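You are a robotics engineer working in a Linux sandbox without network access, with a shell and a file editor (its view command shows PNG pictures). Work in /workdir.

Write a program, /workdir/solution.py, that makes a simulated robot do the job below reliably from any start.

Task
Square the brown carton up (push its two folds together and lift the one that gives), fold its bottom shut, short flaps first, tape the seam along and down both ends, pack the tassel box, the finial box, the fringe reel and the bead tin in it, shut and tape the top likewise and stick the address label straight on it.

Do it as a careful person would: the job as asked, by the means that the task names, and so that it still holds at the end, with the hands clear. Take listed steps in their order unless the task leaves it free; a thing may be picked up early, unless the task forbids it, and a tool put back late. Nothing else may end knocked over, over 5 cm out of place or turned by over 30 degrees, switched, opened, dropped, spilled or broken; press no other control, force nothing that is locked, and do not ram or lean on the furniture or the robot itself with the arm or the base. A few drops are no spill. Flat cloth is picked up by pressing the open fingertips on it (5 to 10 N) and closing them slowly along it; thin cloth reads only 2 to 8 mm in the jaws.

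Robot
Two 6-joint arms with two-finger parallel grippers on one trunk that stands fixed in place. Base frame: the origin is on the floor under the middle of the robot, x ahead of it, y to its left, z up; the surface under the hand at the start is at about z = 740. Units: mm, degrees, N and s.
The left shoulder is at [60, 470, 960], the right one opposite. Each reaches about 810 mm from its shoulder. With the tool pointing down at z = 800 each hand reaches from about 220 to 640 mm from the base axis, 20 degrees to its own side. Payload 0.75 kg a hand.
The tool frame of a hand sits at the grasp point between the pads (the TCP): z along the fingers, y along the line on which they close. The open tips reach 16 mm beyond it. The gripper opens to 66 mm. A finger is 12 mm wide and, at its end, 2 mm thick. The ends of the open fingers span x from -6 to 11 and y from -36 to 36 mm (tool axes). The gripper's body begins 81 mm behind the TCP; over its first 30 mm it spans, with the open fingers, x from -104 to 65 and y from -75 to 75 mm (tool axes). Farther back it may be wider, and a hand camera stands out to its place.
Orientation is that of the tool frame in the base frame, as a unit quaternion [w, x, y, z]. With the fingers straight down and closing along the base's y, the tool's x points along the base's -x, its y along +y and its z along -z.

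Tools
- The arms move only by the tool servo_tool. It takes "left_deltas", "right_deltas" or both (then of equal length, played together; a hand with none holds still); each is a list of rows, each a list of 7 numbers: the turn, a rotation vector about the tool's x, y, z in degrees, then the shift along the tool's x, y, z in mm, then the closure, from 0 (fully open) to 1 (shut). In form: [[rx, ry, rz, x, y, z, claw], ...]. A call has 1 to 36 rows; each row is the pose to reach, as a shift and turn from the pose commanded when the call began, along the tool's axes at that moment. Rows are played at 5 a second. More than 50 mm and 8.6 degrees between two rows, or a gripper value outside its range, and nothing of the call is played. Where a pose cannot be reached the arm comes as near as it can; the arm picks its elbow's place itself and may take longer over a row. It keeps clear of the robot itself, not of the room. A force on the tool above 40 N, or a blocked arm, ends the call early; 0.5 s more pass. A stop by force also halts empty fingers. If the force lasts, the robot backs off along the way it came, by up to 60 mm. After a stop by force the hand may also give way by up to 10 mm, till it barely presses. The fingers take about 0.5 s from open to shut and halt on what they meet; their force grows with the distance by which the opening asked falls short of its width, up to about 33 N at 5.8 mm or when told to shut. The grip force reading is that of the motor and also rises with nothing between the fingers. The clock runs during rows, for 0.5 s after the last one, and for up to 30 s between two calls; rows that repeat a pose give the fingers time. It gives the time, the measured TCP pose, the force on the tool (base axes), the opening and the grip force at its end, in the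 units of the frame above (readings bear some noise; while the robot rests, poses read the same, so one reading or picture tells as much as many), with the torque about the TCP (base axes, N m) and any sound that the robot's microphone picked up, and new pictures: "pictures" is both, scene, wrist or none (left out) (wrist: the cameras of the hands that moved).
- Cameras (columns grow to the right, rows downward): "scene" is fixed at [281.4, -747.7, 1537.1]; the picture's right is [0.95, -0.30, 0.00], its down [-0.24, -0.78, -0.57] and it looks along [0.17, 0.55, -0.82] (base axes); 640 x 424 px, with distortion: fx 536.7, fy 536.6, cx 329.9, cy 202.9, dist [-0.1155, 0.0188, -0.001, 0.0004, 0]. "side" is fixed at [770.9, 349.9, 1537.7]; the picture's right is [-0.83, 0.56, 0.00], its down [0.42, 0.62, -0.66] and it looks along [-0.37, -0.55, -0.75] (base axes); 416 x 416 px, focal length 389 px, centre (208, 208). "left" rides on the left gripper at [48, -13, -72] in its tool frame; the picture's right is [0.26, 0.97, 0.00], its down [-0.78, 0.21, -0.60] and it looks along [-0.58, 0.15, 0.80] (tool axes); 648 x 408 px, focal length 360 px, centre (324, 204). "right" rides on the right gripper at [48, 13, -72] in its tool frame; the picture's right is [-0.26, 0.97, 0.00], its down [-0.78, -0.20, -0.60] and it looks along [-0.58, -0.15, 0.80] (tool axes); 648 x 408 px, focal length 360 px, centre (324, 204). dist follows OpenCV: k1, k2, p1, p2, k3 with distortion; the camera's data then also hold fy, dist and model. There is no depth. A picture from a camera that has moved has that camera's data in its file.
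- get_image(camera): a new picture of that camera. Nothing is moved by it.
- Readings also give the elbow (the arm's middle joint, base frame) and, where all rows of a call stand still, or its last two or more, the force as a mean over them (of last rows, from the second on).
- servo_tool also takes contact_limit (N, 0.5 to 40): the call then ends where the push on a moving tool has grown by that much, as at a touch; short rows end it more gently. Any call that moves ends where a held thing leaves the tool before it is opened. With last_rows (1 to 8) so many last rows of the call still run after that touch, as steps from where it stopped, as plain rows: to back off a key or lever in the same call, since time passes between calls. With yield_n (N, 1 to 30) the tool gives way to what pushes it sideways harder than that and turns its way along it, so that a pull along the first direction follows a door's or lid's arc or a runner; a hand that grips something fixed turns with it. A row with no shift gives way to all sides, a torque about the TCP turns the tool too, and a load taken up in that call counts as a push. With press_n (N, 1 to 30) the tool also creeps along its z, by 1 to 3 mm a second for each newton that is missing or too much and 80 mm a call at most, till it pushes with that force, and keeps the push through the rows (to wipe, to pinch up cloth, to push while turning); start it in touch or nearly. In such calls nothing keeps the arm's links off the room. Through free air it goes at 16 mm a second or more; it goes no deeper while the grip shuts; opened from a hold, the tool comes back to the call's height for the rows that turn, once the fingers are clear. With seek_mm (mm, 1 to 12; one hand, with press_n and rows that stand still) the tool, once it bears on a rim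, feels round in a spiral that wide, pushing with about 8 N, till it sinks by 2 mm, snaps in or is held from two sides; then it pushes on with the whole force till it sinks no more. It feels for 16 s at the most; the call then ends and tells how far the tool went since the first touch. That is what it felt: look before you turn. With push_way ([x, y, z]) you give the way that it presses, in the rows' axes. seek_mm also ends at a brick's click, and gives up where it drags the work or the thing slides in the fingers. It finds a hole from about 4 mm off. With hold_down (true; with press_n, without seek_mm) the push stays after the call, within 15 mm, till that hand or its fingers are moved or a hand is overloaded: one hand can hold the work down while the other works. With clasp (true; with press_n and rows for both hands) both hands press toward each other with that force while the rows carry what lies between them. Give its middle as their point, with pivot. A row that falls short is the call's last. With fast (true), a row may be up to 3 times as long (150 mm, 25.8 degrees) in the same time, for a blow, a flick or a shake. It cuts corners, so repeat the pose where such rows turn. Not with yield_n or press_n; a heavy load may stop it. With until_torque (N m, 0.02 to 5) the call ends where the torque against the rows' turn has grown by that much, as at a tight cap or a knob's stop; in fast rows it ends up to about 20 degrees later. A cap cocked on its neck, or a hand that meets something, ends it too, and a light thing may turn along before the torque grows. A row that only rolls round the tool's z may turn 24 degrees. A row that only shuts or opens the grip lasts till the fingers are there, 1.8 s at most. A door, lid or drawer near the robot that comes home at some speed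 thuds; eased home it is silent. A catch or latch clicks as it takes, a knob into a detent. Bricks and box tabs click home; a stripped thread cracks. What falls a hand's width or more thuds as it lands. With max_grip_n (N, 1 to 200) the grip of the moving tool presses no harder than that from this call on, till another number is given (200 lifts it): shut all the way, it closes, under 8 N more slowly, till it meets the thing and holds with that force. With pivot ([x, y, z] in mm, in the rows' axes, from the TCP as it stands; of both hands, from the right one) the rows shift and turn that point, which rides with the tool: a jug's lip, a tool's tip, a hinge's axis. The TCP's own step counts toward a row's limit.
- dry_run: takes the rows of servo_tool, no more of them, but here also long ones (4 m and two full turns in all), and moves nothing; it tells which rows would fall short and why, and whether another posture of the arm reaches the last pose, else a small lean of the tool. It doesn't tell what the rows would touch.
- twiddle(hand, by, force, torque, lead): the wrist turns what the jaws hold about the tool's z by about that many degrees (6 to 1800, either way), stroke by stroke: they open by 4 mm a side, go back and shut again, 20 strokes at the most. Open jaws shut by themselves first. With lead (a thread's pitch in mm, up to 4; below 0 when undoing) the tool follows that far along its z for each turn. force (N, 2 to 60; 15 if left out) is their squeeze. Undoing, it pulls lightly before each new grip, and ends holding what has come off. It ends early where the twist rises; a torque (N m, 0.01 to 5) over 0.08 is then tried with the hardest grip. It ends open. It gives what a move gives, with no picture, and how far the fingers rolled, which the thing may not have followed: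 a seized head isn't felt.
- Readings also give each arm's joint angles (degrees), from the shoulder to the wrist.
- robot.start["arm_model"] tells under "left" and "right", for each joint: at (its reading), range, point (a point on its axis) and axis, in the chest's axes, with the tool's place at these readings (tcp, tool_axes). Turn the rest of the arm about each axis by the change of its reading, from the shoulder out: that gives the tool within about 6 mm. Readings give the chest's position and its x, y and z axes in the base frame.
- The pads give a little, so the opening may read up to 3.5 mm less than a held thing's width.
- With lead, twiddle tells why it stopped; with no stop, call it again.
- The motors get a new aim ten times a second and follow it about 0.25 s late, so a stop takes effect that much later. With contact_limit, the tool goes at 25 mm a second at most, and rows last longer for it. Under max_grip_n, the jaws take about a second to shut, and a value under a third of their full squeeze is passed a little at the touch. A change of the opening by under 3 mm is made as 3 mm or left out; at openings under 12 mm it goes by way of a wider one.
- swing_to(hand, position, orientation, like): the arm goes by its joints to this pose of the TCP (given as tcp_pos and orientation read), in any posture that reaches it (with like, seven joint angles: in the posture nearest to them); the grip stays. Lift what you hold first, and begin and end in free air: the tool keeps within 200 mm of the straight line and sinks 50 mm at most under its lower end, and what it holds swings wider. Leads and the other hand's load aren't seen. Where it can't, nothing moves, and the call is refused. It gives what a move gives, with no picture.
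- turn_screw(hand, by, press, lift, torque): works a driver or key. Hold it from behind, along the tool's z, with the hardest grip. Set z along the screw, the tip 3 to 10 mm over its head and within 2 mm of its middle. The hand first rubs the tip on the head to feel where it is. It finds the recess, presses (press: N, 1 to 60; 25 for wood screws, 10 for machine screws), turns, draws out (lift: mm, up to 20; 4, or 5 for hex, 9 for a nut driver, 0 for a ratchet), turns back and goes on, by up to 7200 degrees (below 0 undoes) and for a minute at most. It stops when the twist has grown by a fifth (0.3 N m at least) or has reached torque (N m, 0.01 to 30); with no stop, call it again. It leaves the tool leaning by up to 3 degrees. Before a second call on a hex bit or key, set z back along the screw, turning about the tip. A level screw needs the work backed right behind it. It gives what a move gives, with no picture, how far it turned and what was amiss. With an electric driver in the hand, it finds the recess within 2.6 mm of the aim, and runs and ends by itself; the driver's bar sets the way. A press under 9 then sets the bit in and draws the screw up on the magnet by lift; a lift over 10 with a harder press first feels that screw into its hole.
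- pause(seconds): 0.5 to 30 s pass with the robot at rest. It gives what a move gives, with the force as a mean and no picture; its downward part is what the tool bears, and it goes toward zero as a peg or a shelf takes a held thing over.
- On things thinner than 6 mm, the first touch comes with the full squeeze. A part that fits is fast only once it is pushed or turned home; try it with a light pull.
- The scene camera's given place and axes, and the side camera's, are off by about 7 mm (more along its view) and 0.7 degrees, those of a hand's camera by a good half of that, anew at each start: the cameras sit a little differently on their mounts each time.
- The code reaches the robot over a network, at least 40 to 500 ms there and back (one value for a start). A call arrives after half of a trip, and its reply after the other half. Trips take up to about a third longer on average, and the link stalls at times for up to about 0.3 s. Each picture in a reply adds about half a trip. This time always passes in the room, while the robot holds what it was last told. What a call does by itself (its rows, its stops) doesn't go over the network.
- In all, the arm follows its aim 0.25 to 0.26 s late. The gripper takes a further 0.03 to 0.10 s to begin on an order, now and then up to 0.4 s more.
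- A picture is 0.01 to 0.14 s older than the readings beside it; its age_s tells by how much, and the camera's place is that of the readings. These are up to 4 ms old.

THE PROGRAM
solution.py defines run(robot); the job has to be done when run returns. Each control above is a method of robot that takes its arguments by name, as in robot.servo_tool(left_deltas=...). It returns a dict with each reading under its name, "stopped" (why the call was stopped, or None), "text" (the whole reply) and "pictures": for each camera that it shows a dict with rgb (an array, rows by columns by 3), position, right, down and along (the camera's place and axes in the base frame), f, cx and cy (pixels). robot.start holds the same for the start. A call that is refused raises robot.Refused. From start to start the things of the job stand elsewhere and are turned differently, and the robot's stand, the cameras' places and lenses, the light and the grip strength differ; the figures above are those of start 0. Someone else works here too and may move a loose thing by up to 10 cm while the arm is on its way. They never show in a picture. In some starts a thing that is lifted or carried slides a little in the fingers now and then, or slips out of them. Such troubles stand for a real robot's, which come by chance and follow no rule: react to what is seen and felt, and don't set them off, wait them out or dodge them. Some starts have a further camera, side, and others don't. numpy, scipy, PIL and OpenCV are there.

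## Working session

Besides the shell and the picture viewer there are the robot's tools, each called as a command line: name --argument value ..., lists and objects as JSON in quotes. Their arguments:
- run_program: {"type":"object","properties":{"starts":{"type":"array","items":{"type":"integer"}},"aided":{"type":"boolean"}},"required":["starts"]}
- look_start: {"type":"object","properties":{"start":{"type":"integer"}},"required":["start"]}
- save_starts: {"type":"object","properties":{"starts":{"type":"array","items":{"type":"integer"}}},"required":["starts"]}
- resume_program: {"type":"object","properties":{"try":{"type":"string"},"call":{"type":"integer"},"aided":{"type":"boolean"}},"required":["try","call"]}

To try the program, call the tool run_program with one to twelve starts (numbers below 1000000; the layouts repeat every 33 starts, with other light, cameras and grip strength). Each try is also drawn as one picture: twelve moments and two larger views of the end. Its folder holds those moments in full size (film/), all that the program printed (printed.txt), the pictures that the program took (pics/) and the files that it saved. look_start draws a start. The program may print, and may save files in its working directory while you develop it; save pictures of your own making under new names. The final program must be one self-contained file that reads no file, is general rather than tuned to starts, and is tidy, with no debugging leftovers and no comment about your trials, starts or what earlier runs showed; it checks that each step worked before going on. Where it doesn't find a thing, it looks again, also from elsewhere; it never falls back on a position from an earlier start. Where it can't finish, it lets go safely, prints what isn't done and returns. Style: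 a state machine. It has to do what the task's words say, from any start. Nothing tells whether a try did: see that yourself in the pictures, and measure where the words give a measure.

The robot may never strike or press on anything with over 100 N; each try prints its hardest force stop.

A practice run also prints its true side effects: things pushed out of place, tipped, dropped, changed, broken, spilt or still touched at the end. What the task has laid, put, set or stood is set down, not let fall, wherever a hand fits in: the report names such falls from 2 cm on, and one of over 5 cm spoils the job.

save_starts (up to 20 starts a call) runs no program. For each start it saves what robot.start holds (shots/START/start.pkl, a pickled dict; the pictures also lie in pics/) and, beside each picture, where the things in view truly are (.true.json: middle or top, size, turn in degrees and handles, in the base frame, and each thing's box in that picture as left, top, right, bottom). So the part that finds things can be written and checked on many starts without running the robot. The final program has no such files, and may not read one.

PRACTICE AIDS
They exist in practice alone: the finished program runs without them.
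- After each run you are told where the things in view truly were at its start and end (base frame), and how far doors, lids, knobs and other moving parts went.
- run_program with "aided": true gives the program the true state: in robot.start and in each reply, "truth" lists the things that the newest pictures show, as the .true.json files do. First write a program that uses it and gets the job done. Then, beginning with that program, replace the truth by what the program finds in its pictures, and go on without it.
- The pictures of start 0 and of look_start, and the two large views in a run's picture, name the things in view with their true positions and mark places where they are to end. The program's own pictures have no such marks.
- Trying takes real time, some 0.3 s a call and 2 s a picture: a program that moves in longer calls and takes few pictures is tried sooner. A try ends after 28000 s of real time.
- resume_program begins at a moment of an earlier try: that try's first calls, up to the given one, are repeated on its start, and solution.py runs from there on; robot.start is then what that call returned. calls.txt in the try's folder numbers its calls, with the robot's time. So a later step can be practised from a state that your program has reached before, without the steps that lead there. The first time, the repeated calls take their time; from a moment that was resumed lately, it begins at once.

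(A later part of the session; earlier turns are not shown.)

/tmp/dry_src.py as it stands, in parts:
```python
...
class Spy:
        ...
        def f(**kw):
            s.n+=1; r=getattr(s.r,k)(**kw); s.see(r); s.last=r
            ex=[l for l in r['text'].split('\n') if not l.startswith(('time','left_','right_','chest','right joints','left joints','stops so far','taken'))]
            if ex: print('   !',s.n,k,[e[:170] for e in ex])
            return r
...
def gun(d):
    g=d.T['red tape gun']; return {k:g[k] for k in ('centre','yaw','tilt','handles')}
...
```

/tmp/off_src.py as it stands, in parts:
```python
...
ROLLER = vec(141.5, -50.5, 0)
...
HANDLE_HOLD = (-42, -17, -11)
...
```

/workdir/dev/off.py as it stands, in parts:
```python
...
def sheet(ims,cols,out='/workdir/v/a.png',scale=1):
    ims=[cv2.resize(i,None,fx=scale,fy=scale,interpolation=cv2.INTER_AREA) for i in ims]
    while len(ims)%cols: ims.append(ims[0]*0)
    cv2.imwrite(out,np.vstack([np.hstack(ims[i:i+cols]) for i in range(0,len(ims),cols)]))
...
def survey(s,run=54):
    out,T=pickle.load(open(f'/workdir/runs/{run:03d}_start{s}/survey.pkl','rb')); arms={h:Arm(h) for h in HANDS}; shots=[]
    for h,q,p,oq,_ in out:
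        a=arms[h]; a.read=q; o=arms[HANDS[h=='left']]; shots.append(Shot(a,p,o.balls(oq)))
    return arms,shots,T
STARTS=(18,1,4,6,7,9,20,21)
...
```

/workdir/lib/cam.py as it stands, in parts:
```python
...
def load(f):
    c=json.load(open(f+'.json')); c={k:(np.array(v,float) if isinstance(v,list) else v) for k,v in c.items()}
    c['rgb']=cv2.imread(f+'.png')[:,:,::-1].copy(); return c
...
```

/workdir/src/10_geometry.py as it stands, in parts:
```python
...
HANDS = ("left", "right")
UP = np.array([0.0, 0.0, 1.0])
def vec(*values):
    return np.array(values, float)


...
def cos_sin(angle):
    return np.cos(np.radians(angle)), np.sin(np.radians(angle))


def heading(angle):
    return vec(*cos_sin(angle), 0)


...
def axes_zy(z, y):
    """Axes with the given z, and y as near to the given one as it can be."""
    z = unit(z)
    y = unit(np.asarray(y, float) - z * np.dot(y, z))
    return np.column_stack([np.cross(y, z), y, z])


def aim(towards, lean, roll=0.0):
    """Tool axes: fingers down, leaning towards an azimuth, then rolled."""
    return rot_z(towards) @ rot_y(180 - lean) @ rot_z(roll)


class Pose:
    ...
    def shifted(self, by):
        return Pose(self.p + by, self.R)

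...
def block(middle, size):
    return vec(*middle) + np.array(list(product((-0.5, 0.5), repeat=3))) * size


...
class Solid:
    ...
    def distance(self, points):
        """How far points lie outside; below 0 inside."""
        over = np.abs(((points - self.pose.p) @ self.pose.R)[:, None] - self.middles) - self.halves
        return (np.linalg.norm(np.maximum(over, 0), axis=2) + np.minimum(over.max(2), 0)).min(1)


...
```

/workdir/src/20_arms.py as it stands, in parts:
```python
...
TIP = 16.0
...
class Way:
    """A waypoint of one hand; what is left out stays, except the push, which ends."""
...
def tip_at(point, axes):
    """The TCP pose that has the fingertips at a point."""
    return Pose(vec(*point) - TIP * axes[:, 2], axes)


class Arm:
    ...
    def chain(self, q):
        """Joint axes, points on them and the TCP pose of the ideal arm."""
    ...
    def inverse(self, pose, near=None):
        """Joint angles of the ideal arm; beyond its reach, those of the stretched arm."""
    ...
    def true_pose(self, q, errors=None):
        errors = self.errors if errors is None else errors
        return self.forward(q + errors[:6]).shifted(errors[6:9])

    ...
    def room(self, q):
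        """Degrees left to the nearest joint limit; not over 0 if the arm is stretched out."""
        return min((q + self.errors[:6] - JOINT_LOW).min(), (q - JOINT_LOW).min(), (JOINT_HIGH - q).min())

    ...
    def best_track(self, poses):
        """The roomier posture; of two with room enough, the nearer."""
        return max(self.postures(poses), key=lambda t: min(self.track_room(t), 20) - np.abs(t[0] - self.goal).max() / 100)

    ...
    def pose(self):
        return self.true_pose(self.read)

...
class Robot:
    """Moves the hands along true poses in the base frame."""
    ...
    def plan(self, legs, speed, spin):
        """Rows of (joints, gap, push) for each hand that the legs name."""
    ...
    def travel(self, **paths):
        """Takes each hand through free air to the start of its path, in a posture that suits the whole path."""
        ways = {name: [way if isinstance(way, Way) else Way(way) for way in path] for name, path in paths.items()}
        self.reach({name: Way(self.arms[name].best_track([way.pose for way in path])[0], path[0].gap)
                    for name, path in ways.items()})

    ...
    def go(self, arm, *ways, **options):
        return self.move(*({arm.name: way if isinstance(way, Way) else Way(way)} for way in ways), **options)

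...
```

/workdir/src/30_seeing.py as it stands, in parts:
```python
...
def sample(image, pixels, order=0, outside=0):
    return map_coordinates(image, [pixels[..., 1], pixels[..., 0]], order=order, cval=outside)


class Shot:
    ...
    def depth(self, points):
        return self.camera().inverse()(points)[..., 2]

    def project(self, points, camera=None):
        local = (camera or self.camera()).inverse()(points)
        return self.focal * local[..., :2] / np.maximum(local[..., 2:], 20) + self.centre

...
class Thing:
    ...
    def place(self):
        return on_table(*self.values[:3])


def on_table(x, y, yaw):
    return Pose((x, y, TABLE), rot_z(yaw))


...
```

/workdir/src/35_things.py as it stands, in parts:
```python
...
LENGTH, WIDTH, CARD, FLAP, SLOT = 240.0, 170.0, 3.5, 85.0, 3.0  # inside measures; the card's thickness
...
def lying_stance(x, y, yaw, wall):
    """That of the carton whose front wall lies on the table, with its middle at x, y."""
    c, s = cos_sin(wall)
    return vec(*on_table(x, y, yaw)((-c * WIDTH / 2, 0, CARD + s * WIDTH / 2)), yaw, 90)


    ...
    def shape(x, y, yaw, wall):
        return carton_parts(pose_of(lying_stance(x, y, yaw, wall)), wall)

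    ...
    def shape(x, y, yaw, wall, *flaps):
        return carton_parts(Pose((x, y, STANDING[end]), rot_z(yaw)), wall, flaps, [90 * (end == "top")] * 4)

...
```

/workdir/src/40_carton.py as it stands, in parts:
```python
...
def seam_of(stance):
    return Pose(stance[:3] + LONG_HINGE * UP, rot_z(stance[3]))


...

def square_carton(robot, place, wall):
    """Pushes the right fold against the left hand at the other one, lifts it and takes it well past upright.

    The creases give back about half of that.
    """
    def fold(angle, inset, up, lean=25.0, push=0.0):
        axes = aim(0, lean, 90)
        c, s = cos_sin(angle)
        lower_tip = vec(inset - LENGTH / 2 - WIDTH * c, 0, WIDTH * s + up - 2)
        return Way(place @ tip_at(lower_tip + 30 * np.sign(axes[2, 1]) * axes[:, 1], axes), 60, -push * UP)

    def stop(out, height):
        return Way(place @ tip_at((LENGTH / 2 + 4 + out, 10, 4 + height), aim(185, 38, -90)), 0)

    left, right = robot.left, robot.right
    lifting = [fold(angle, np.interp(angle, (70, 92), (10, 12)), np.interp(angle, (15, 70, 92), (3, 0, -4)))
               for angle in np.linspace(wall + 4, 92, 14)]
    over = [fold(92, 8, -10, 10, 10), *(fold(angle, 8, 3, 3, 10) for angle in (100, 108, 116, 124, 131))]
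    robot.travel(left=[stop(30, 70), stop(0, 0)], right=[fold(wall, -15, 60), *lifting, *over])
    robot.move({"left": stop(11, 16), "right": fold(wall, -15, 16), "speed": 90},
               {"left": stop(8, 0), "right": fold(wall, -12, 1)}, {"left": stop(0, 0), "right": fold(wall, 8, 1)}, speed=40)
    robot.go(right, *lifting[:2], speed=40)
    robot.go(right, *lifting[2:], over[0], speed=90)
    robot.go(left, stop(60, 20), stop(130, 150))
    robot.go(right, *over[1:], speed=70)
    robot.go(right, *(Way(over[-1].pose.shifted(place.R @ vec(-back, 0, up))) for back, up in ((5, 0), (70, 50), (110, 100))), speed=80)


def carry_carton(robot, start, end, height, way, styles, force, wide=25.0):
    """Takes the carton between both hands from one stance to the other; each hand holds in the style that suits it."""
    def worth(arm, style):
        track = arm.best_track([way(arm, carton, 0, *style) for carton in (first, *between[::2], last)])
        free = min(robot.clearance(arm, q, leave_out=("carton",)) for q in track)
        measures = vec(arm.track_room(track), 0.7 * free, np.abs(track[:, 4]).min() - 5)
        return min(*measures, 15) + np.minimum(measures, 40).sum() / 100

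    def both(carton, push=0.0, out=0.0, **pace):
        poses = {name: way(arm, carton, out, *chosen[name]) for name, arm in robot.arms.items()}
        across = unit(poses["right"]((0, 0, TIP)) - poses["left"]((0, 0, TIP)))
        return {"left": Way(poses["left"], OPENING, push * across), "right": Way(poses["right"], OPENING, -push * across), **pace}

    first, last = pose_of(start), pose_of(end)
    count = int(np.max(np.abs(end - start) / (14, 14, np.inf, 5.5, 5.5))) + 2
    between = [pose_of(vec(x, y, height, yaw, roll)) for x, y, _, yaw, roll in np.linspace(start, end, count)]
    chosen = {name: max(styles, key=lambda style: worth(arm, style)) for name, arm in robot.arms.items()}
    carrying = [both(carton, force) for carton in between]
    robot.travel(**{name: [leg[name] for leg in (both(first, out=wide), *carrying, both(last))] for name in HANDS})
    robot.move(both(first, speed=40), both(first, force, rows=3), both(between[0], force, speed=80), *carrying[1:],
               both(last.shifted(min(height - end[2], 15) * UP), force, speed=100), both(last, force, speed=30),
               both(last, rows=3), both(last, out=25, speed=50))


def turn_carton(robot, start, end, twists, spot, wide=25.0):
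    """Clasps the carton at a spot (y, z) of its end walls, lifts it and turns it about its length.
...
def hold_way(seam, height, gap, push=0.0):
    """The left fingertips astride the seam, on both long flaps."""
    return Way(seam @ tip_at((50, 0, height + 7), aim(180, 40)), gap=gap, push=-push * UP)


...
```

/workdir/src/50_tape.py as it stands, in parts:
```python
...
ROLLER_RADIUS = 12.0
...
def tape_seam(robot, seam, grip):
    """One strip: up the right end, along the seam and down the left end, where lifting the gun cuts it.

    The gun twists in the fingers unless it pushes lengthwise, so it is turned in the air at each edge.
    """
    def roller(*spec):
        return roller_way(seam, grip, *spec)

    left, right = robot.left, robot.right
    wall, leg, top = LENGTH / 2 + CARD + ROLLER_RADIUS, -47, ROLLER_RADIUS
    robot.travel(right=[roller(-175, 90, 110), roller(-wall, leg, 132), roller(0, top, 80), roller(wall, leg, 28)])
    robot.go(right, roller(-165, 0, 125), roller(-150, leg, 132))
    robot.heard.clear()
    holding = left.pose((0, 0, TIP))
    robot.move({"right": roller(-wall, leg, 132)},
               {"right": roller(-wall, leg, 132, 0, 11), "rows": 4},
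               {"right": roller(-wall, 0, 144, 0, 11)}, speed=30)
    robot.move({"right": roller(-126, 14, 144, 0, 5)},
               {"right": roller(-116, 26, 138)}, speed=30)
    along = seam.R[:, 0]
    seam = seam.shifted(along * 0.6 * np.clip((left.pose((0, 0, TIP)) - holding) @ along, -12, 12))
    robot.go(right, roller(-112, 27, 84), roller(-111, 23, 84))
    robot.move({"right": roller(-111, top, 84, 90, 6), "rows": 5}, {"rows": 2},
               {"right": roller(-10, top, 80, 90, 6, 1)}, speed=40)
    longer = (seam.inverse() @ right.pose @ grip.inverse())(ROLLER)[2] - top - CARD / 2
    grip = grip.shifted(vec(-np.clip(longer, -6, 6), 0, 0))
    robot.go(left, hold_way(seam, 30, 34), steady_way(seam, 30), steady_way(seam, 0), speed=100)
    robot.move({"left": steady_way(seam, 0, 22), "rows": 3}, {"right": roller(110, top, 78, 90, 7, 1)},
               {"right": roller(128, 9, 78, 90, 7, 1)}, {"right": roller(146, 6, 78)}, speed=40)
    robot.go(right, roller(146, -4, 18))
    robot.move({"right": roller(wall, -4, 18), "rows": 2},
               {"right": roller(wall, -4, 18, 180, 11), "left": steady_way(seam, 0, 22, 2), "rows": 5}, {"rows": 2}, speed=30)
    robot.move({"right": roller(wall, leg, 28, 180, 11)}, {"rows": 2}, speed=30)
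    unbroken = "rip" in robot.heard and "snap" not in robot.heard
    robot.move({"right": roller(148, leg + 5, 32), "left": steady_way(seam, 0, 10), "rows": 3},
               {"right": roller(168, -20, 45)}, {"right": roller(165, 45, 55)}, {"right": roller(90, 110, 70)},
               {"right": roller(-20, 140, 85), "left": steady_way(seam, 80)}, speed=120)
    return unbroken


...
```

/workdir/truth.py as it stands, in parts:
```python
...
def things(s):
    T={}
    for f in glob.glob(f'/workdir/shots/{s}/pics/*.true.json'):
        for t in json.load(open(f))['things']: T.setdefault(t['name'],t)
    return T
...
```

```bash
cd /workdir && python3 - <<'E'
s=open('/workdir/src/50_tape.py').read()
s=s.replace("ROLLER_RADIUS, -47, ROLLER_RADIUS","ROLLER_RADIUS, -50, ROLLER_RADIUS")
s=s.replace('''    robot.heard.clear()
    holding = left.pose((0, 0, TIP))
    robot.move({"right": roller(-wall, leg, 132)},
               {"right": roller(-wall, leg, 132, 0, 11), "rows": 4},
               {"right": roller(-wall, 0, 144, 0, 11)}, speed=30)
    robot.move({"right": roller(-126, 14, 144, 0, 5)},
               {"right": roller(-116, 26, 138)}, speed=30)
''','''    holding = left.pose((0, 0, TIP))
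    robot.move({"right": roller(-wall, leg, 132)}, {"right": roller(-wall, leg, 132, 0, 11), "rows": 4},
               {"right": roller(-wall, -34, 136, 0, 11)}, speed=30)
    robot.heard.clear()
    robot.go(right, roller(-wall, 0, 144, 0, 11), speed=30)
    robot.go(right, roller(-126, 14, 144, 0, 5), roller(-116, 26, 138), speed=30)
''')
s=s.replace('''    robot.move({"right": roller(wall, leg, 28, 180, 11)}, {"rows": 2}, speed=30)
    unbroken = "rip" in robot.heard and "snap" not in robot.heard
''','''    robot.go(right, roller(wall, -34, 24, 180, 11), speed=30)
    unbroken = "rip" in robot.heard and "snap" not in robot.heard
    robot.move({"right": roller(wall, leg, 28, 180, 11)}, {"rows": 2}, speed=30)
''')
open('/workdir/src/50_tape.py','w').write(s)
E
cat > dev/col.py <<'E'
# ---------------------------------------------------------------- offline kinematic robot with a fine clearance model
from scipy.spatial import cKDTree
import pickle
def _box(lo,hi,step=12):
    ax=[np.linspace(a,b,max(2,int(np.ceil((b-a)/step))+1)) for a,b in zip(lo,hi)]
    g=np.stack(np.meshgrid(*ax,indexing='ij'),-1); m=np.zeros(g.shape[:3],bool); m[[0,-1]]=1; m[:,[0,-1]]=1; m[:,:,[0,-1]]=1
    return g[m]
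_BODY={'rail':_box((-22,-75,-111),(22,75,-81)),'d405':_box((-104,-24,-135),(-25,24,-81)),'cam':_box((22,-35,-105),(65,35,-62)),'motor':_box((-25,-30,-200),(30,30,-111),20)}
def hand_points(gap):
    P=dict(_BODY); f=[]
    for z in np.linspace(16,-81,14):
        t=(16-z)/97
        for s in (1,-1):
            for x in np.linspace(-6-14*t,6+14*t,3):
                for y in (gap/2,gap/2+2+20*t): f.append((x,s*y,z))
    P['finger']=np.array(f)
    return P
_RING=np.array([heading(a) for a in range(0,360,45)])*30
def arm_points(arm,q):
    ax,pts,tool=arm.chain(q+arm.errors[:6])
    return np.vstack([(np.linspace(a,b,12)[:,None]+_RING@axes_zy(b-a,ax[1]).T).reshape(-1,3) for a,b in ((pts[1],pts[2]),(pts[2],pts[3]))])+arm.errors[6:9]
def gun_points():
    a=np.radians(np.arange(0,360,15)); ring=lambda x,y,r,zs:np.array([(x+r*np.cos(t),y+r*np.sin(t),z) for t in a for z in zs])
    return np.vstack([ring(35,10,54,(-25,0,25)),ring(141.5,-50.5,12,(-25,0,25)),_box((-153,-28,-15),(-30,-6,15)),_box((0,-55,-27),(135,-22,-25))])
class FakeLink:
    class Refused(Exception): pass
    def __init__(s,n=18): s.start=pickle.load(open(f'/workdir/shots/{n}/start.pkl','rb'))
class Dry:
    "makes a Robot kinematic; worst holds the least measures since the last take()"
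    def __init__(d,r,fine=True):
        d.r=r; d.worst={}; d.rows=0; d.calls=0; d.skip=set(); d.frames=[]; d.fine=fine; d.gun=None; d.grip=None
        r.move=d.move; r.swing=lambda a,q:d.move({a.name:Way(q)},swing=True)
    def low(d,k,v):
        if v<d.worst.get(k,1e9): d.worst[k]=v
    def move(d,*legs,speed=200.,spin=37.,may_stop=False,swing=False,**kw):
        r=d.r; arms,rows=r.plan(legs,speed,spin); assert spin<=39 and speed<=220
        for i,row in enumerate(rows):
            for a in arms:
                d.low('jerk'+a.name[0],40-np.abs(row[a.name][0]-a.goal).max())
                a.goal,a.gap_goal,a.push=row[a.name]; a.read=a.goal; a.gap=max(a.gap_goal,d.grip or 0) if d.grip else a.gap_goal; d.low('room'+a.name[0],a.room(a.goal))
                if not swing: d.low('j5'+a.name[0],abs(a.goal[4])+2)
            if not d.fine: continue
            cl={}
            for a in r.arms.values():
                T=a.aimed; cl[a.name]={k:T(v) for k,v in hand_points(a.gap).items()}; cl[a.name]['arm']=arm_points(a,a.goal)
                if a.load[0] and d.gun: cl[a.name]['gun']=T(d.gun.inverse()(gun_points()))
                if a not in arms: continue
                for k,P in cl[a.name].items():
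                    for n,s in r.things.items():
                        if n in d.skip or (k in('finger','gun') and n in('table','carton')): continue
                        d.low(f'{a.name[0]}.{k}/{n}',s.distance(P).min())
            d.low('l/r',cKDTree(np.vstack(list(cl['left'].values()))).query(np.vstack(list(cl['right'].values())),distance_upper_bound=30)[0].min())
        d.rows+=len(rows)+3; d.calls+=(len(rows)+35)//36
        d.frames.append(({a.name:(a,a.goal,a.gap_goal) for a in r.arms.values()},dict(r.things)))
        return {'stopped':None}
    def take(d,limit=8):
        w,d.worst=d.worst,{}
        return ' '.join(f'{k}:{v:.0f}' for k,v in sorted(w.items(),key=lambda kv:kv[1]) if v<limit)
def draw(frames,out='/workdir/v/a.png',centre=(400,-50,900),scale=0.62):
    views=[np.array([[0,-1,0],[-1,0,0.]]),np.array([[0,-1,0],[0,0,-1.]]),np.array([[1,0,0],[0,0,-1.]])]; cols=[]
    for arms,O in frames:
        col=[]
        for V in views:
            im=np.full((330,400,3),255,np.uint8); pr=lambda P:((np.asarray(P)-centre)@V.T*scale+(200,165)).round().astype(int)
            for n,s in O.items():
              for m,h in zip(s.middles,s.halves):
                C=pr(s.pose(block(m,2*h)))
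                for i in range(8):
                    for b in(1,2,4):
                        if not i&b: cv2.line(im,tuple(map(int,C[i])),tuple(map(int,C[i|b])),(30,110,170) if n=='carton' else (150,150,150),1)
            for h,(a,q,gap) in arms.items():
                T=a.true_pose(q); c=(200,0,0) if h=='left' else (0,0,200)
                for P in [T(v) for v in hand_points(gap).values()]+[arm_points(a,q)]:
                    for u,v in pr(P):
                        if 0<=u<400 and 0<=v<330: im[v,u]=c
            cv2.rectangle(im,(0,0),(399,329),(0,0,0)); col.append(im)
        cols.append(np.hstack(col))
    cv2.imwrite(out,np.vstack(cols))
E
cat > /tmp/scan1.py <<'E'
exec(open('/workdir/dev/off.py').read()); exec(open('/workdir/dev/col.py').read())
def fresh():
    r=Robot(FakeLink()); d=Dry(r,fine=False); r.travel=lambda **p:jump(r,d,p); return r,d
def jump(r,d,paths):
    for n,path in paths.items():
        a=r.arms[n]; ways=[w if isinstance(w,Way) else Way(w) for w in path]; a.goal=a.read=a.best_track([w.pose for w in ways])[0]
def trial(f):
    r,d=fresh()
    try: f(r)
    except Trouble as e: return '   X    '
    w=d.worst; return '%2.0f/%2.0f/%2.0f'%(min(w.get('rooml',99),99),min(w.get('roomr',99),99),min(w.get('j5l',99),w.get('j5r',99),w.get('jerkl',99),w.get('jerkr',99)))
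def table(name,xs,ys,f):
    print(name,'  y:',ys)
    for x in xs: print(' x',x,' | '.join(trial(lambda r:f(r,x,y)) for y in ys),flush=True)
if __name__=='__main__':
  YS=(-280,-240,-200,-160,-120,-80,-40)
  for yaw in (80,110):
    table(f'square {yaw}',(380,420,460,500),YS,lambda r,x,y:square_carton(r,on_table(x,y,yaw),2))
  for yaw in (80,110):
    table(f'Q0 {yaw}',(380,420,460,500),YS,lambda r,x,y:turn_carton(r,lying_stance(x,y,yaw,74),vec(400,np.clip(y,-210,-130),876,100,180),(0,180),(20,-15),40))
  table('turn',(360,385,410,440),YS,lambda r,x,y:turn_carton(r,vec(x+15,y,876,100,180),vec(x,y,793,100,0),range(-30,31,10),(0,25)))
E
time python3 /tmp/scan1.py
```

```text
square 80   y: (-280, -240, -200, -160, -120, -80, -40)
 x 380    X     |  6/42/30 | 13/39/32 | 19/38/33 | 23/37/32 | 26/33/29 | 29/25/27
 x 420    X     |    X     |  7/44/31 | 14/39/33 | 18/33/34 | 22/26/32 | 25/17/30
 x 460    X     |    X     | -2/38/27 |  7/33/32 | 13/27/34 | 17/18/33 | 21/ 0/22
 x 500    X     |    X     |    X     |    X     |  6/17/33 | 11/ 0/23 | 15/ 0/27
square 110   y: (-280, -240, -200, -160, -120, -80, -40)
 x 380  9/29/16 | 16/31/10 | 22/32/ 5 | 27/32/-16 | 30/33/-2 | 29/32/ 2 | 30/26/ 7
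 x 420  4/23/19 | 13/25/13 | 19/26/ 9 | 24/27/ 8 | 28/27/ 9 | 32/27/11 | 35/19/13
 x 460    X     |  9/18/17 | 16/19/13 | 21/20/12 | 25/20/12 | 29/20/13 | 32/ 0/15
 x 500    X     |  3/ 8/22 | 11/10/18 | 17/11/16 | 22/12/16 | 26/ 0/17 | 29/ 0/18
Q0 80   y: (-280, -240, -200, -160, -120, -80, -40)
 x 380    X     |  4/28/33 |  9/28/33 | 13/29/33 | 16/29/33 | 19/29/33 | 20/29/33
 x 420    X     | -2/27/33 |  4/27/33 |  9/28/33 | 12/28/33 | 15/28/33 | 17/28/33
 x 460    X     |    X     |    X     |  3/26/33 |  7/27/33 | 10/26/33 | 13/26/33
 x 500    X     |    X     |    X     |    X     |  0/24/34 |  4/24/34 |  7/24/34
Q0 110   y: (-280, -240, -200, -160, -120, -80, -40)
 x 380 -0/ 8/31 |  2/12/31 |  4/16/31 |  6/17/31 |  9/17/32 | 13/17/32 | 18/17/32
 x 420  6/ 6/31 |  8/10/31 | 10/11/31 | 12/12/32 | 15/13/32 | 19/13/32 | 23/12/32
 x 460  4/ 0/32 | 10/ 3/32 | 14/ 5/32 | 18/ 6/32 | 21/ 7/32 | 23/ 7/32 | 25/ 6/32
 x 500    X     |    X     |    X     |    X     |    X     | 21/-1/33 |    X    
turn   y: (-280, -240, -200, -160, -120, -80, -40)
 x 360 14/16/30 | 19/20/33 | 21/23/33 | 24/26/33 | 26/27/33 | 27/26/33 | 28/26/34
 x 385 13/15/30 | 17/19/33 | 21/23/33 | 23/24/33 | 25/24/33 | 27/24/33 | 28/24/34
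 x 410  9/14/29 | 15/18/33 | 19/22/33 | 22/23/33 | 24/23/33 | 25/23/33 | 27/22/34
 x 440  9/13/30 | 11/17/32 | 16/19/33 | 20/20/33 | 22/20/33 | 24/20/33 | 25/20/33
real	0m9.088s
user	0m9.035s
sys	0m0.141s
```

```bash
cd /workdir && python3 - <<'E'
s=open('/workdir/src/40_carton.py').read()
a=s.index('def square_carton'); b=s.index('def carry_carton')
s=s[:a]+'''def stop_way(place, out=0.0, height=0.0):
    """The left hand as a stop at the lying carton's left fold."""
    return Way(tip_at(place((LENGTH / 2 + 4 + out, 10, 4 + height)), aim(-85, 38, -90)), 0)


def fold_way(place, angle, inset, up, lean=25.0, push=0.0):
    """The right fold, with the wall at an angle, lies between the right hand's fingertips."""
    axes = aim(0, lean, 90)
    c, s = cos_sin(angle)
    lower_tip = vec(inset - LENGTH / 2 - WIDTH * c, 0, WIDTH * s + up - 2)
    return Way(place @ tip_at(lower_tip + 30 * np.sign(axes[2, 1]) * axes[:, 1], axes), 60, -push * UP)


def square_carton(robot, place, wall):
    """Pushes the folds together, lifts the right one and takes it well past upright, as the creases spring back."""
    def fold(*spec):
        return fold_way(place, *spec)

    left, right = robot.left, robot.right
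    lifting = [fold(angle, np.interp(angle, (70, 92), (10, 12)), np.interp(angle, (15, 70, 92), (3, 0, -4)))
               for angle in np.linspace(wall + 4, 92, 14)]
    over = [fold(92, 8, -10, 10, 10), *(fold(angle, 8, 3, 3, 10) for angle in (100, 108, 116, 124, 131))]
    robot.travel(left=[stop_way(place, 20, 60), stop_way(place)], right=[fold(wall, -15, 60), *lifting, *over])
    robot.move({"left": stop_way(place, 11, 16), "right": fold(wall, -15, 16), "speed": 90},
               {"left": stop_way(place, 8), "right": fold(wall, -12, 1)},
               {"left": stop_way(place), "right": fold(wall, 8, 1)}, speed=40)
    robot.go(right, *lifting[:2], speed=40)
    robot.go(right, *lifting[2:], over[0], speed=90)
    robot.go(left, stop_way(place, 60, 20), stop_way(place, 100, 150))
    robot.go(right, *over[1:], speed=70)
    robot.go(right, *(over[-1].pose.shifted(place.R @ step) for step in ((-5, 0, 0), (-70, 0, 50), (-110, 0, 100))), speed=80)


'''+s[b:]
open('/workdir/src/40_carton.py','w').write(s)
E
cat > /tmp/scan2.py <<'E'
exec(open('/tmp/scan1.py').read().split("if __name__")[0])
YS=(-280,-240,-200,-160,-120,-80,-40)
for yaw in (80,95,110):
    table(f'square {yaw}',(380,420,460),YS,lambda r,x,y:square_carton(r,on_table(x,y,yaw),2))
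YS=(-200,-170,-140,-110)
grip=tip_at(HANDLE_HOLD,aim(0,36,180))
def tape(r,S):
    r.left.goal=r.left.read=r.left.best_track([hold_way(S,0,34).pose])[0]; r.right.point=grip.inverse()(ROLLER); tape_seam(r,S,grip)
for z in (876,792.5):
  for yaw in (124,131,138):
    print('z',z,'yaw',yaw,'  short || long || tape')
    for x in (375,400,425):
        print(' x',x,' || '.join('|'.join(trial(lambda r:f(r,seam_of(vec(x,y,z,yaw,0)))) for y in YS) for f in (fold_short_flaps,fold_long_flaps,tape)))
E
time python3 /tmp/scan2.py
```

```text
square 80   y: (-280, -240, -200, -160, -120, -80, -40)
 x 380 -0/46/25 |  9/42/31 | 16/39/30 | 21/38/28 | 25/37/28 | 29/33/28 | 32/25/27
 x 420    X     |  3/47/28 | 11/44/32 | 17/39/33 | 21/33/32 | 25/26/32 | 28/17/30
 x 460    X     |    X     |  4/38/30 | 11/33/33 | 16/27/34 | 20/18/33 | 24/ 0/22
square 95   y: (-280, -240, -200, -160, -120, -80, -40)
 x 380  5/39/26 | 13/41/26 | 19/43/25 | 24/43/24 | 28/39/25 | 31/33/25 | 34/25/27
 x 420    X     |  8/37/28 | 15/38/29 | 20/39/29 | 24/34/29 | 28/27/29 | 31/18/30
 x 460    X     |  1/32/25 | 10/33/29 | 16/33/32 | 20/27/33 | 24/19/33 | 27/ 0/26
square 110   y: (-280, -240, -200, -160, -120, -80, -40)
 x 380  7/29/24 | 15/31/21 | 20/32/20 | 25/32/21 | 29/33/21 | 33/32/23 | 36/26/25
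 x 420  1/23/22 | 10/25/26 | 17/26/24 | 22/27/24 | 26/27/25 | 30/27/26 | 33/19/27
 x 460    X     |  5/18/25 | 12/19/29 | 18/20/28 | 22/20/29 | 26/20/30 | 29/ 0/29
z 876 yaw 124   short || long || tape
 x 375  0/24/21| 0/26/24|13/27/29|24/28/32 || 17/42/23|25/45/26|30/49/25|35/52/23 || 10/26/26|25/18/24|31/ 0/23|35/-0/17
 x 400  0/21/20| 0/22/24| 0/24/22|20/24/30 ||  0/41/23|19/44/20|26/48/26|31/51/25 ||  0/26/20|16/19/25|26/ 2/24|31/-0/17
 x 425  0/17/21| 0/18/22| 0/19/25|14/19/24 ||  0/40/26| 0/43/29|20/47/20|26/49/26 ||  0/27/25| 0/19/25|18/ 4/25|26/-0/18
z 876 yaw 131   short || long || tape
 x 375  0/18/16| 0/19/19|12/20/29|23/20/29 || 17/36/25|27/39/23|33/43/22|37/46/20 || 23/35/25|31/29/24|36/22/22|40/12/21
 x 400  0/14/26| 0/15/19| 0/15/23|19/15/12 ||  0/35/20|24/38/25|30/41/23|35/44/22 || 19/36/26|28/30/25|32/23/23|37/13/22
 x 425  0/ 9/14| 0/10/16| 0/11/19|14/11/23 ||  0/34/27|20/37/26|26/39/25|31/42/24 ||  0/30/24|23/30/25|28/23/24|33/14/23
z 876 yaw 138   short || long || tape
 x 375  0/11/26| 0/12/24| 7/12/18|22/12/14 ||  0/30/18|28/33/21|34/36/17|39/39/15 || 18/32/24|28/33/23|35/32/21|41/26/19
 x 400  0/ 7/15| 0/ 7/17| 0/ 7/21|18/ 7/26 ||  0/29/25|25/32/22|31/34/20|36/37/18 || 10/26/22|26/27/24|33/28/22|39/27/21
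 x 425  0/ 1/23| 0/-0/15| 0/-0/19|12/ 0/24 ||  0/27/27|18/30/24|28/32/22|33/35/20 ||  0/18/15|23/20/24|31/22/23|37/22/22
z 792.5 yaw 124   short || long || tape
 x 375    X    |   X    |11/39/28|19/37/25 || 12/29/24|18/33/21|23/36/18|   X     || 14/19/19|20/12/16|24/-0/13|   X    
 x 400    X    |   X    | 6/35/28|16/33/25 ||  7/28/24|15/32/23|20/35/21|25/38/19 ||  8/19/19|15/12/19|20/ 1/15|   X    
 x 425    X    |   X    |   X    |12/29/26 ||    X    | 9/30/25|16/33/23|21/36/21 ||    X    |10/13/19|16/ 2/18|   X    
z 792.5 yaw 131   short || long || tape
 x 375    X    |   X    |10/32/30|18/32/29 || 14/24/20|20/27/17|25/30/12|29/33/ 9 || 19/27/19|25/21/18|29/15/15|32/ 7/11
 x 400    X    |   X    | 5/28/29|15/27/29 || 11/23/23|17/25/19|22/28/16|   X     || 16/27/19|21/22/19|26/16/17|29/ 8/14
 x 425    X    |   X    |   X    |11/21/28 ||  6/21/25|14/24/22|19/26/19|24/29/17 || 11/24/19|17/23/19|22/17/19|26/ 8/16
z 792.5 yaw 138   short || long || tape
 x 375    X    |   X    | 8/25/31|17/25/32 || 15/18/15|21/21/ 8|26/24/ 1|30/26/-2 || 16/25/19|24/26/16|30/24/12|35/19/ 8
 x 400    X    |   X    | 2/20/27|14/19/24 || 13/38/18|19/19/13|24/22/ 8|28/24/ 5 || 14/20/18|22/22/18|28/22/15|33/20/12
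 x 425    X    |   X    |   X    |10/ 8/28 ||  9/36/21|16/17/17|21/20/14|26/22/10 || 10/14/18|19/15/19|26/17/17|30/17/14
real	0m6.595s
user	0m6.615s
sys	0m0.180s
```

```bash
cd /workdir && python3 - <<'E'
exec(open('/workdir/dev/off.py').read())
for s in STARTS:
    _,T=pickle.load(open(f'runs/054_start{s}/survey.pkl','rb'))
    c=T['brown carton'];g=T.get('red tape gun');l=T['address label']
    print(s,c['centre'],c['yaw'],g and (g['centre'],g['yaw'],vec(*g['centre'])-c['centre']),l['centre'])
E
cat /tmp/v9.py | head -30
```

```text
18 [435.0, -115.0, 742.0] -90.0 ([459.0, -533.0, 769.0], 5.0, array([  24., -418.,   27.])) [540.0, 130.0, 815.0]
1 [485.0, -115.0, 742.0] -90.0 ([562.0, -473.0, 769.0], 4.0, array([  77., -358.,   27.])) [531.0, 193.0, 815.0]
4 [484.0, -269.0, 742.0] -79.0 ([526.0, -668.0, 769.0], 25.0, array([  42., -399.,   27.])) [515.0, 11.0, 815.0]
6 [409.0, -126.0, 742.0] -73.0 ([590.0, -553.0, 769.0], -20.0, array([ 181., -427.,   27.])) [617.0, 153.0, 815.0]
7 [461.0, -154.0, 742.0] -98.0 ([485.0, -524.0, 769.0], -4.0, array([  24., -370.,   27.])) [546.0, 135.0, 815.0]
9 [554.0, -282.0, 742.0] -81.0 ([548.0, -684.0, 769.0], 21.0, array([  -6., -402.,   27.])) [629.0, -56.0, 815.0]
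20 [394.0, -109.0, 742.0] -94.0 ([407.0, -494.0, 769.0], 27.0, array([  13., -385.,   27.])) [522.0, 163.0, 815.0]
21 [438.0, -93.0, 742.0] -85.0 ([540.0, -456.0, 769.0], 14.0, array([ 102., -363.,   27.])) [598.0, 219.0, 815.0]
exec(open('/workdir/dev/off.py').read())
REF=pickle.load(open('/workdir/dev/ref54.pkl','rb'))
for s in STARTS:
    arms,shots,T=survey(s); t0=time.process_time(); seen=calibrate(shots,list(arms.values()))
    E,V=REF[s]; G=on_table(*V['carton'][:3])@seen['carton'].place.inverse(); o=[]
    for h,poses in (('left',[tip_at((400,-10,745),aim(-85,38,-90)),tip_at((350,200,750),aim(-60,15)),tip_at((370,-90,930),aim(-49,40))]),('right',[tip_at((400,-420,745),aim(90,25,90)),tip_at((400,-140,900),aim(131,35)),tip_at((450,-560,758),aim(0,36,180))])):
        a=arms[h]
        for p in poses: q=a.joints_for(p); o.append((G(p((0,0,16)))-a.true_pose(q,E[h])((0,0,16))).round().astype(int))
    print(s,'cpu',round(time.process_time()-t0),report(seen,T),[n for n in LOOKS if n not in seen]); print('    ',*o)
```

```bash
cd /workdir && python3 - <<'E'
exec(open('/workdir/dev/off.py').read())
ims=[]
for s in (20,):
    arms,shots,T=survey(s)
    ims+=[(shots[i].rgb[:,:,::-1]*255).astype(np.uint8) for i in (0,2,8)]
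ims.append(cv2.resize(cv2.imread('shots/20/pics/000_side.png' if __import__('os').path.exists('shots/20/pics/000_side.png') else glob.glob('shots/20/pics/*side*.png')[0]),(648,408)))
sheet(ims,2)
E
```

```text
(no output)
```

View /workdir/v/a.png

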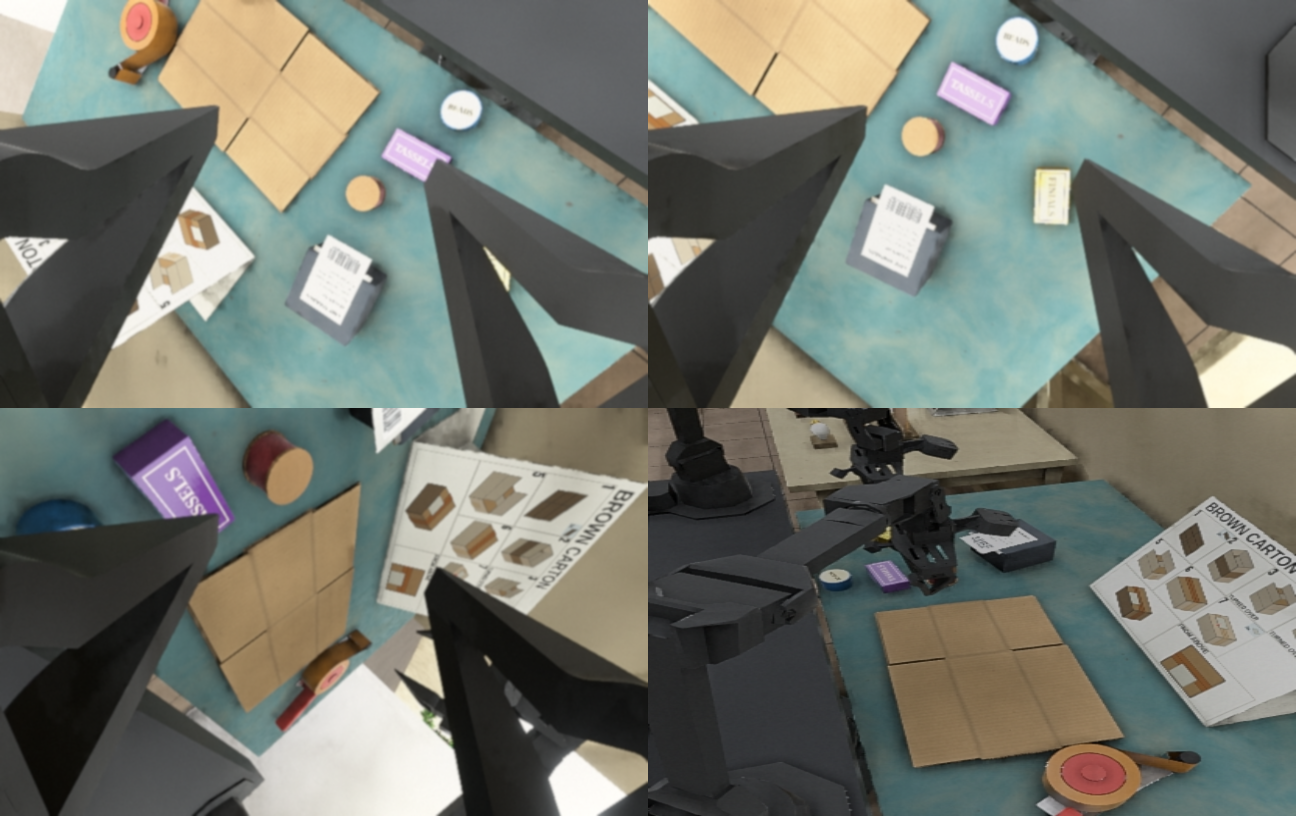

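```bash
cd /workdir && python3 - <<'E'
exec(open('/workdir/dev/off.py').read())
REF=pickle.load(open('/workdir/dev/ref54.pkl','rb'))
ims=[]
for s,idx in ((20,(0,2,8)),(18,(2,3,10))):
    arms,shots,T=survey(s)
    for h in HANDS: arms[h].errors=REF[s][0][h].copy()
    for i in idx:
        sh=shots[i]; im=np.ascontiguousarray((sh.rgb[:,:,::-1]**.6*255).astype(np.uint8))
        for x,z,c in ((215,833,(0,0,255)),(160,833,(0,255,255)),(160,740,(0,255,0))):
            P=np.array([(x,y,z) for y in range(-700,701,20)],float)
            for p,dd in zip(sh.project(P),sh.depth(P)):
                if dd>30: cv2.circle(im,tuple(p.round().astype(int).tolist()),2,c,-1)
        ims.append(im)
sheet(ims,3,scale=.8)
E
```

```text
(no output)
```

View /workdir/v/a.png

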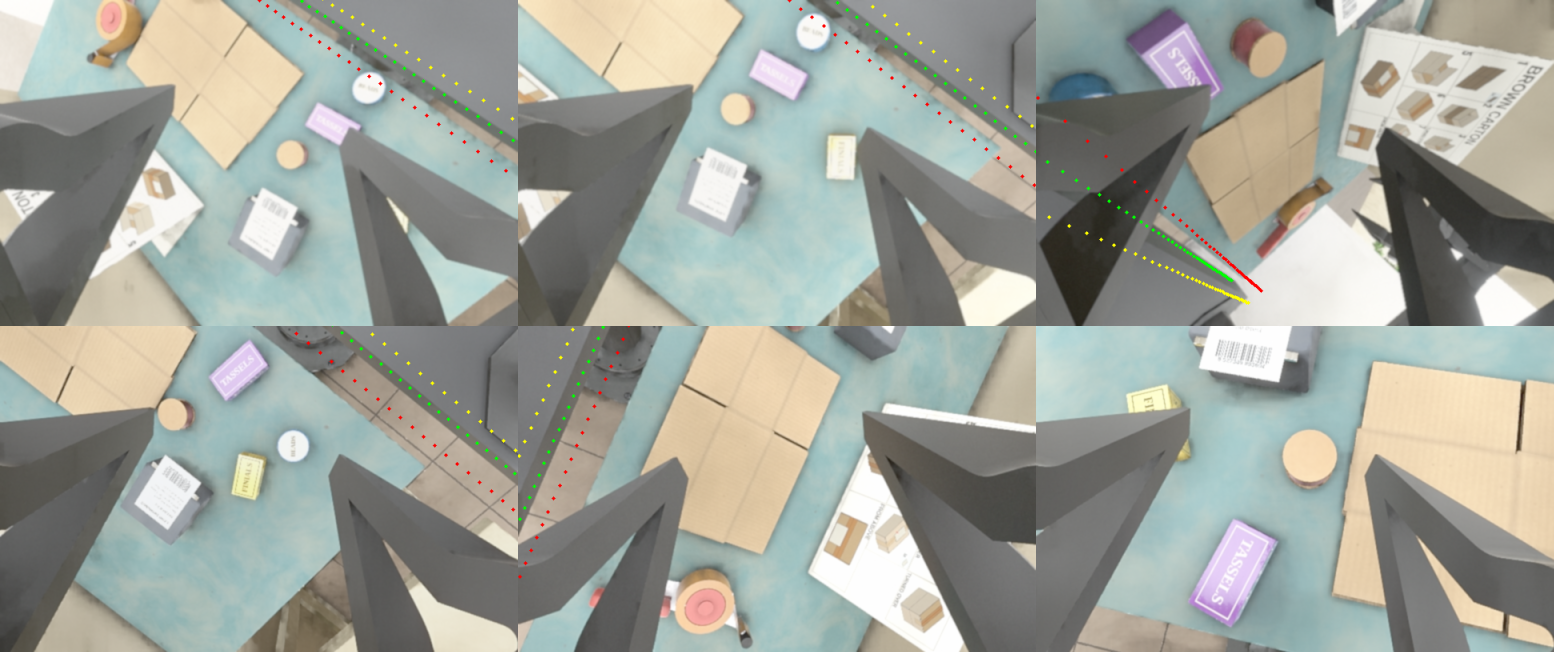

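```bash
cd /workdir && python3 - <<'E'
exec(open('/workdir/dev/off.py').read())
REF=pickle.load(open('/workdir/dev/ref54.pkl','rb'))
for s in STARTS:
    arms,shots,T=survey(s)
    for h in HANDS: arms[h].errors=REF[s][0][h].copy()
    best=[]
    for z in range(790,870,6):
        for x in range(150,230,2):
            t=[]
            for sh in shots:
                P=np.array([(x,y,z) for y in range(-600,601,15)],float); a,b=sh.project(P+(-3,0,0)),sh.project(P+(3,0,0))
                ok=sample(sh.free,a)&sample(sh.free,b)&(sh.depth(P)>50)
                t.append(((sample(sh.hsv[...,2],b,1)-sample(sh.hsv[...,2],a,1))*ok).sum())
            best.append((round(float(sum(t)),1),x,z))
    print(s,sorted(best)[-3:])
E
```

```text
18 [(26.6, 186, 802), (30.3, 184, 796), (32.7, 182, 790)]
1 [(18.3, 182, 796), (20.1, 184, 796), (22.1, 182, 790)]
4 [(22.6, 184, 796), (22.7, 180, 790), (25.2, 182, 790)]
6 [(30.5, 184, 790), (33.5, 184, 796), (36.2, 182, 790)]
7 [(26.4, 184, 796), (27.5, 184, 790), (28.6, 182, 790)]
9 [(23.2, 186, 802), (25.7, 184, 796), (27.4, 182, 790)]
20 [(26.0, 184, 790), (26.4, 184, 796), (29.4, 182, 790)]
21 [(27.5, 186, 802), (28.7, 184, 796), (29.4, 182, 790)]
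```

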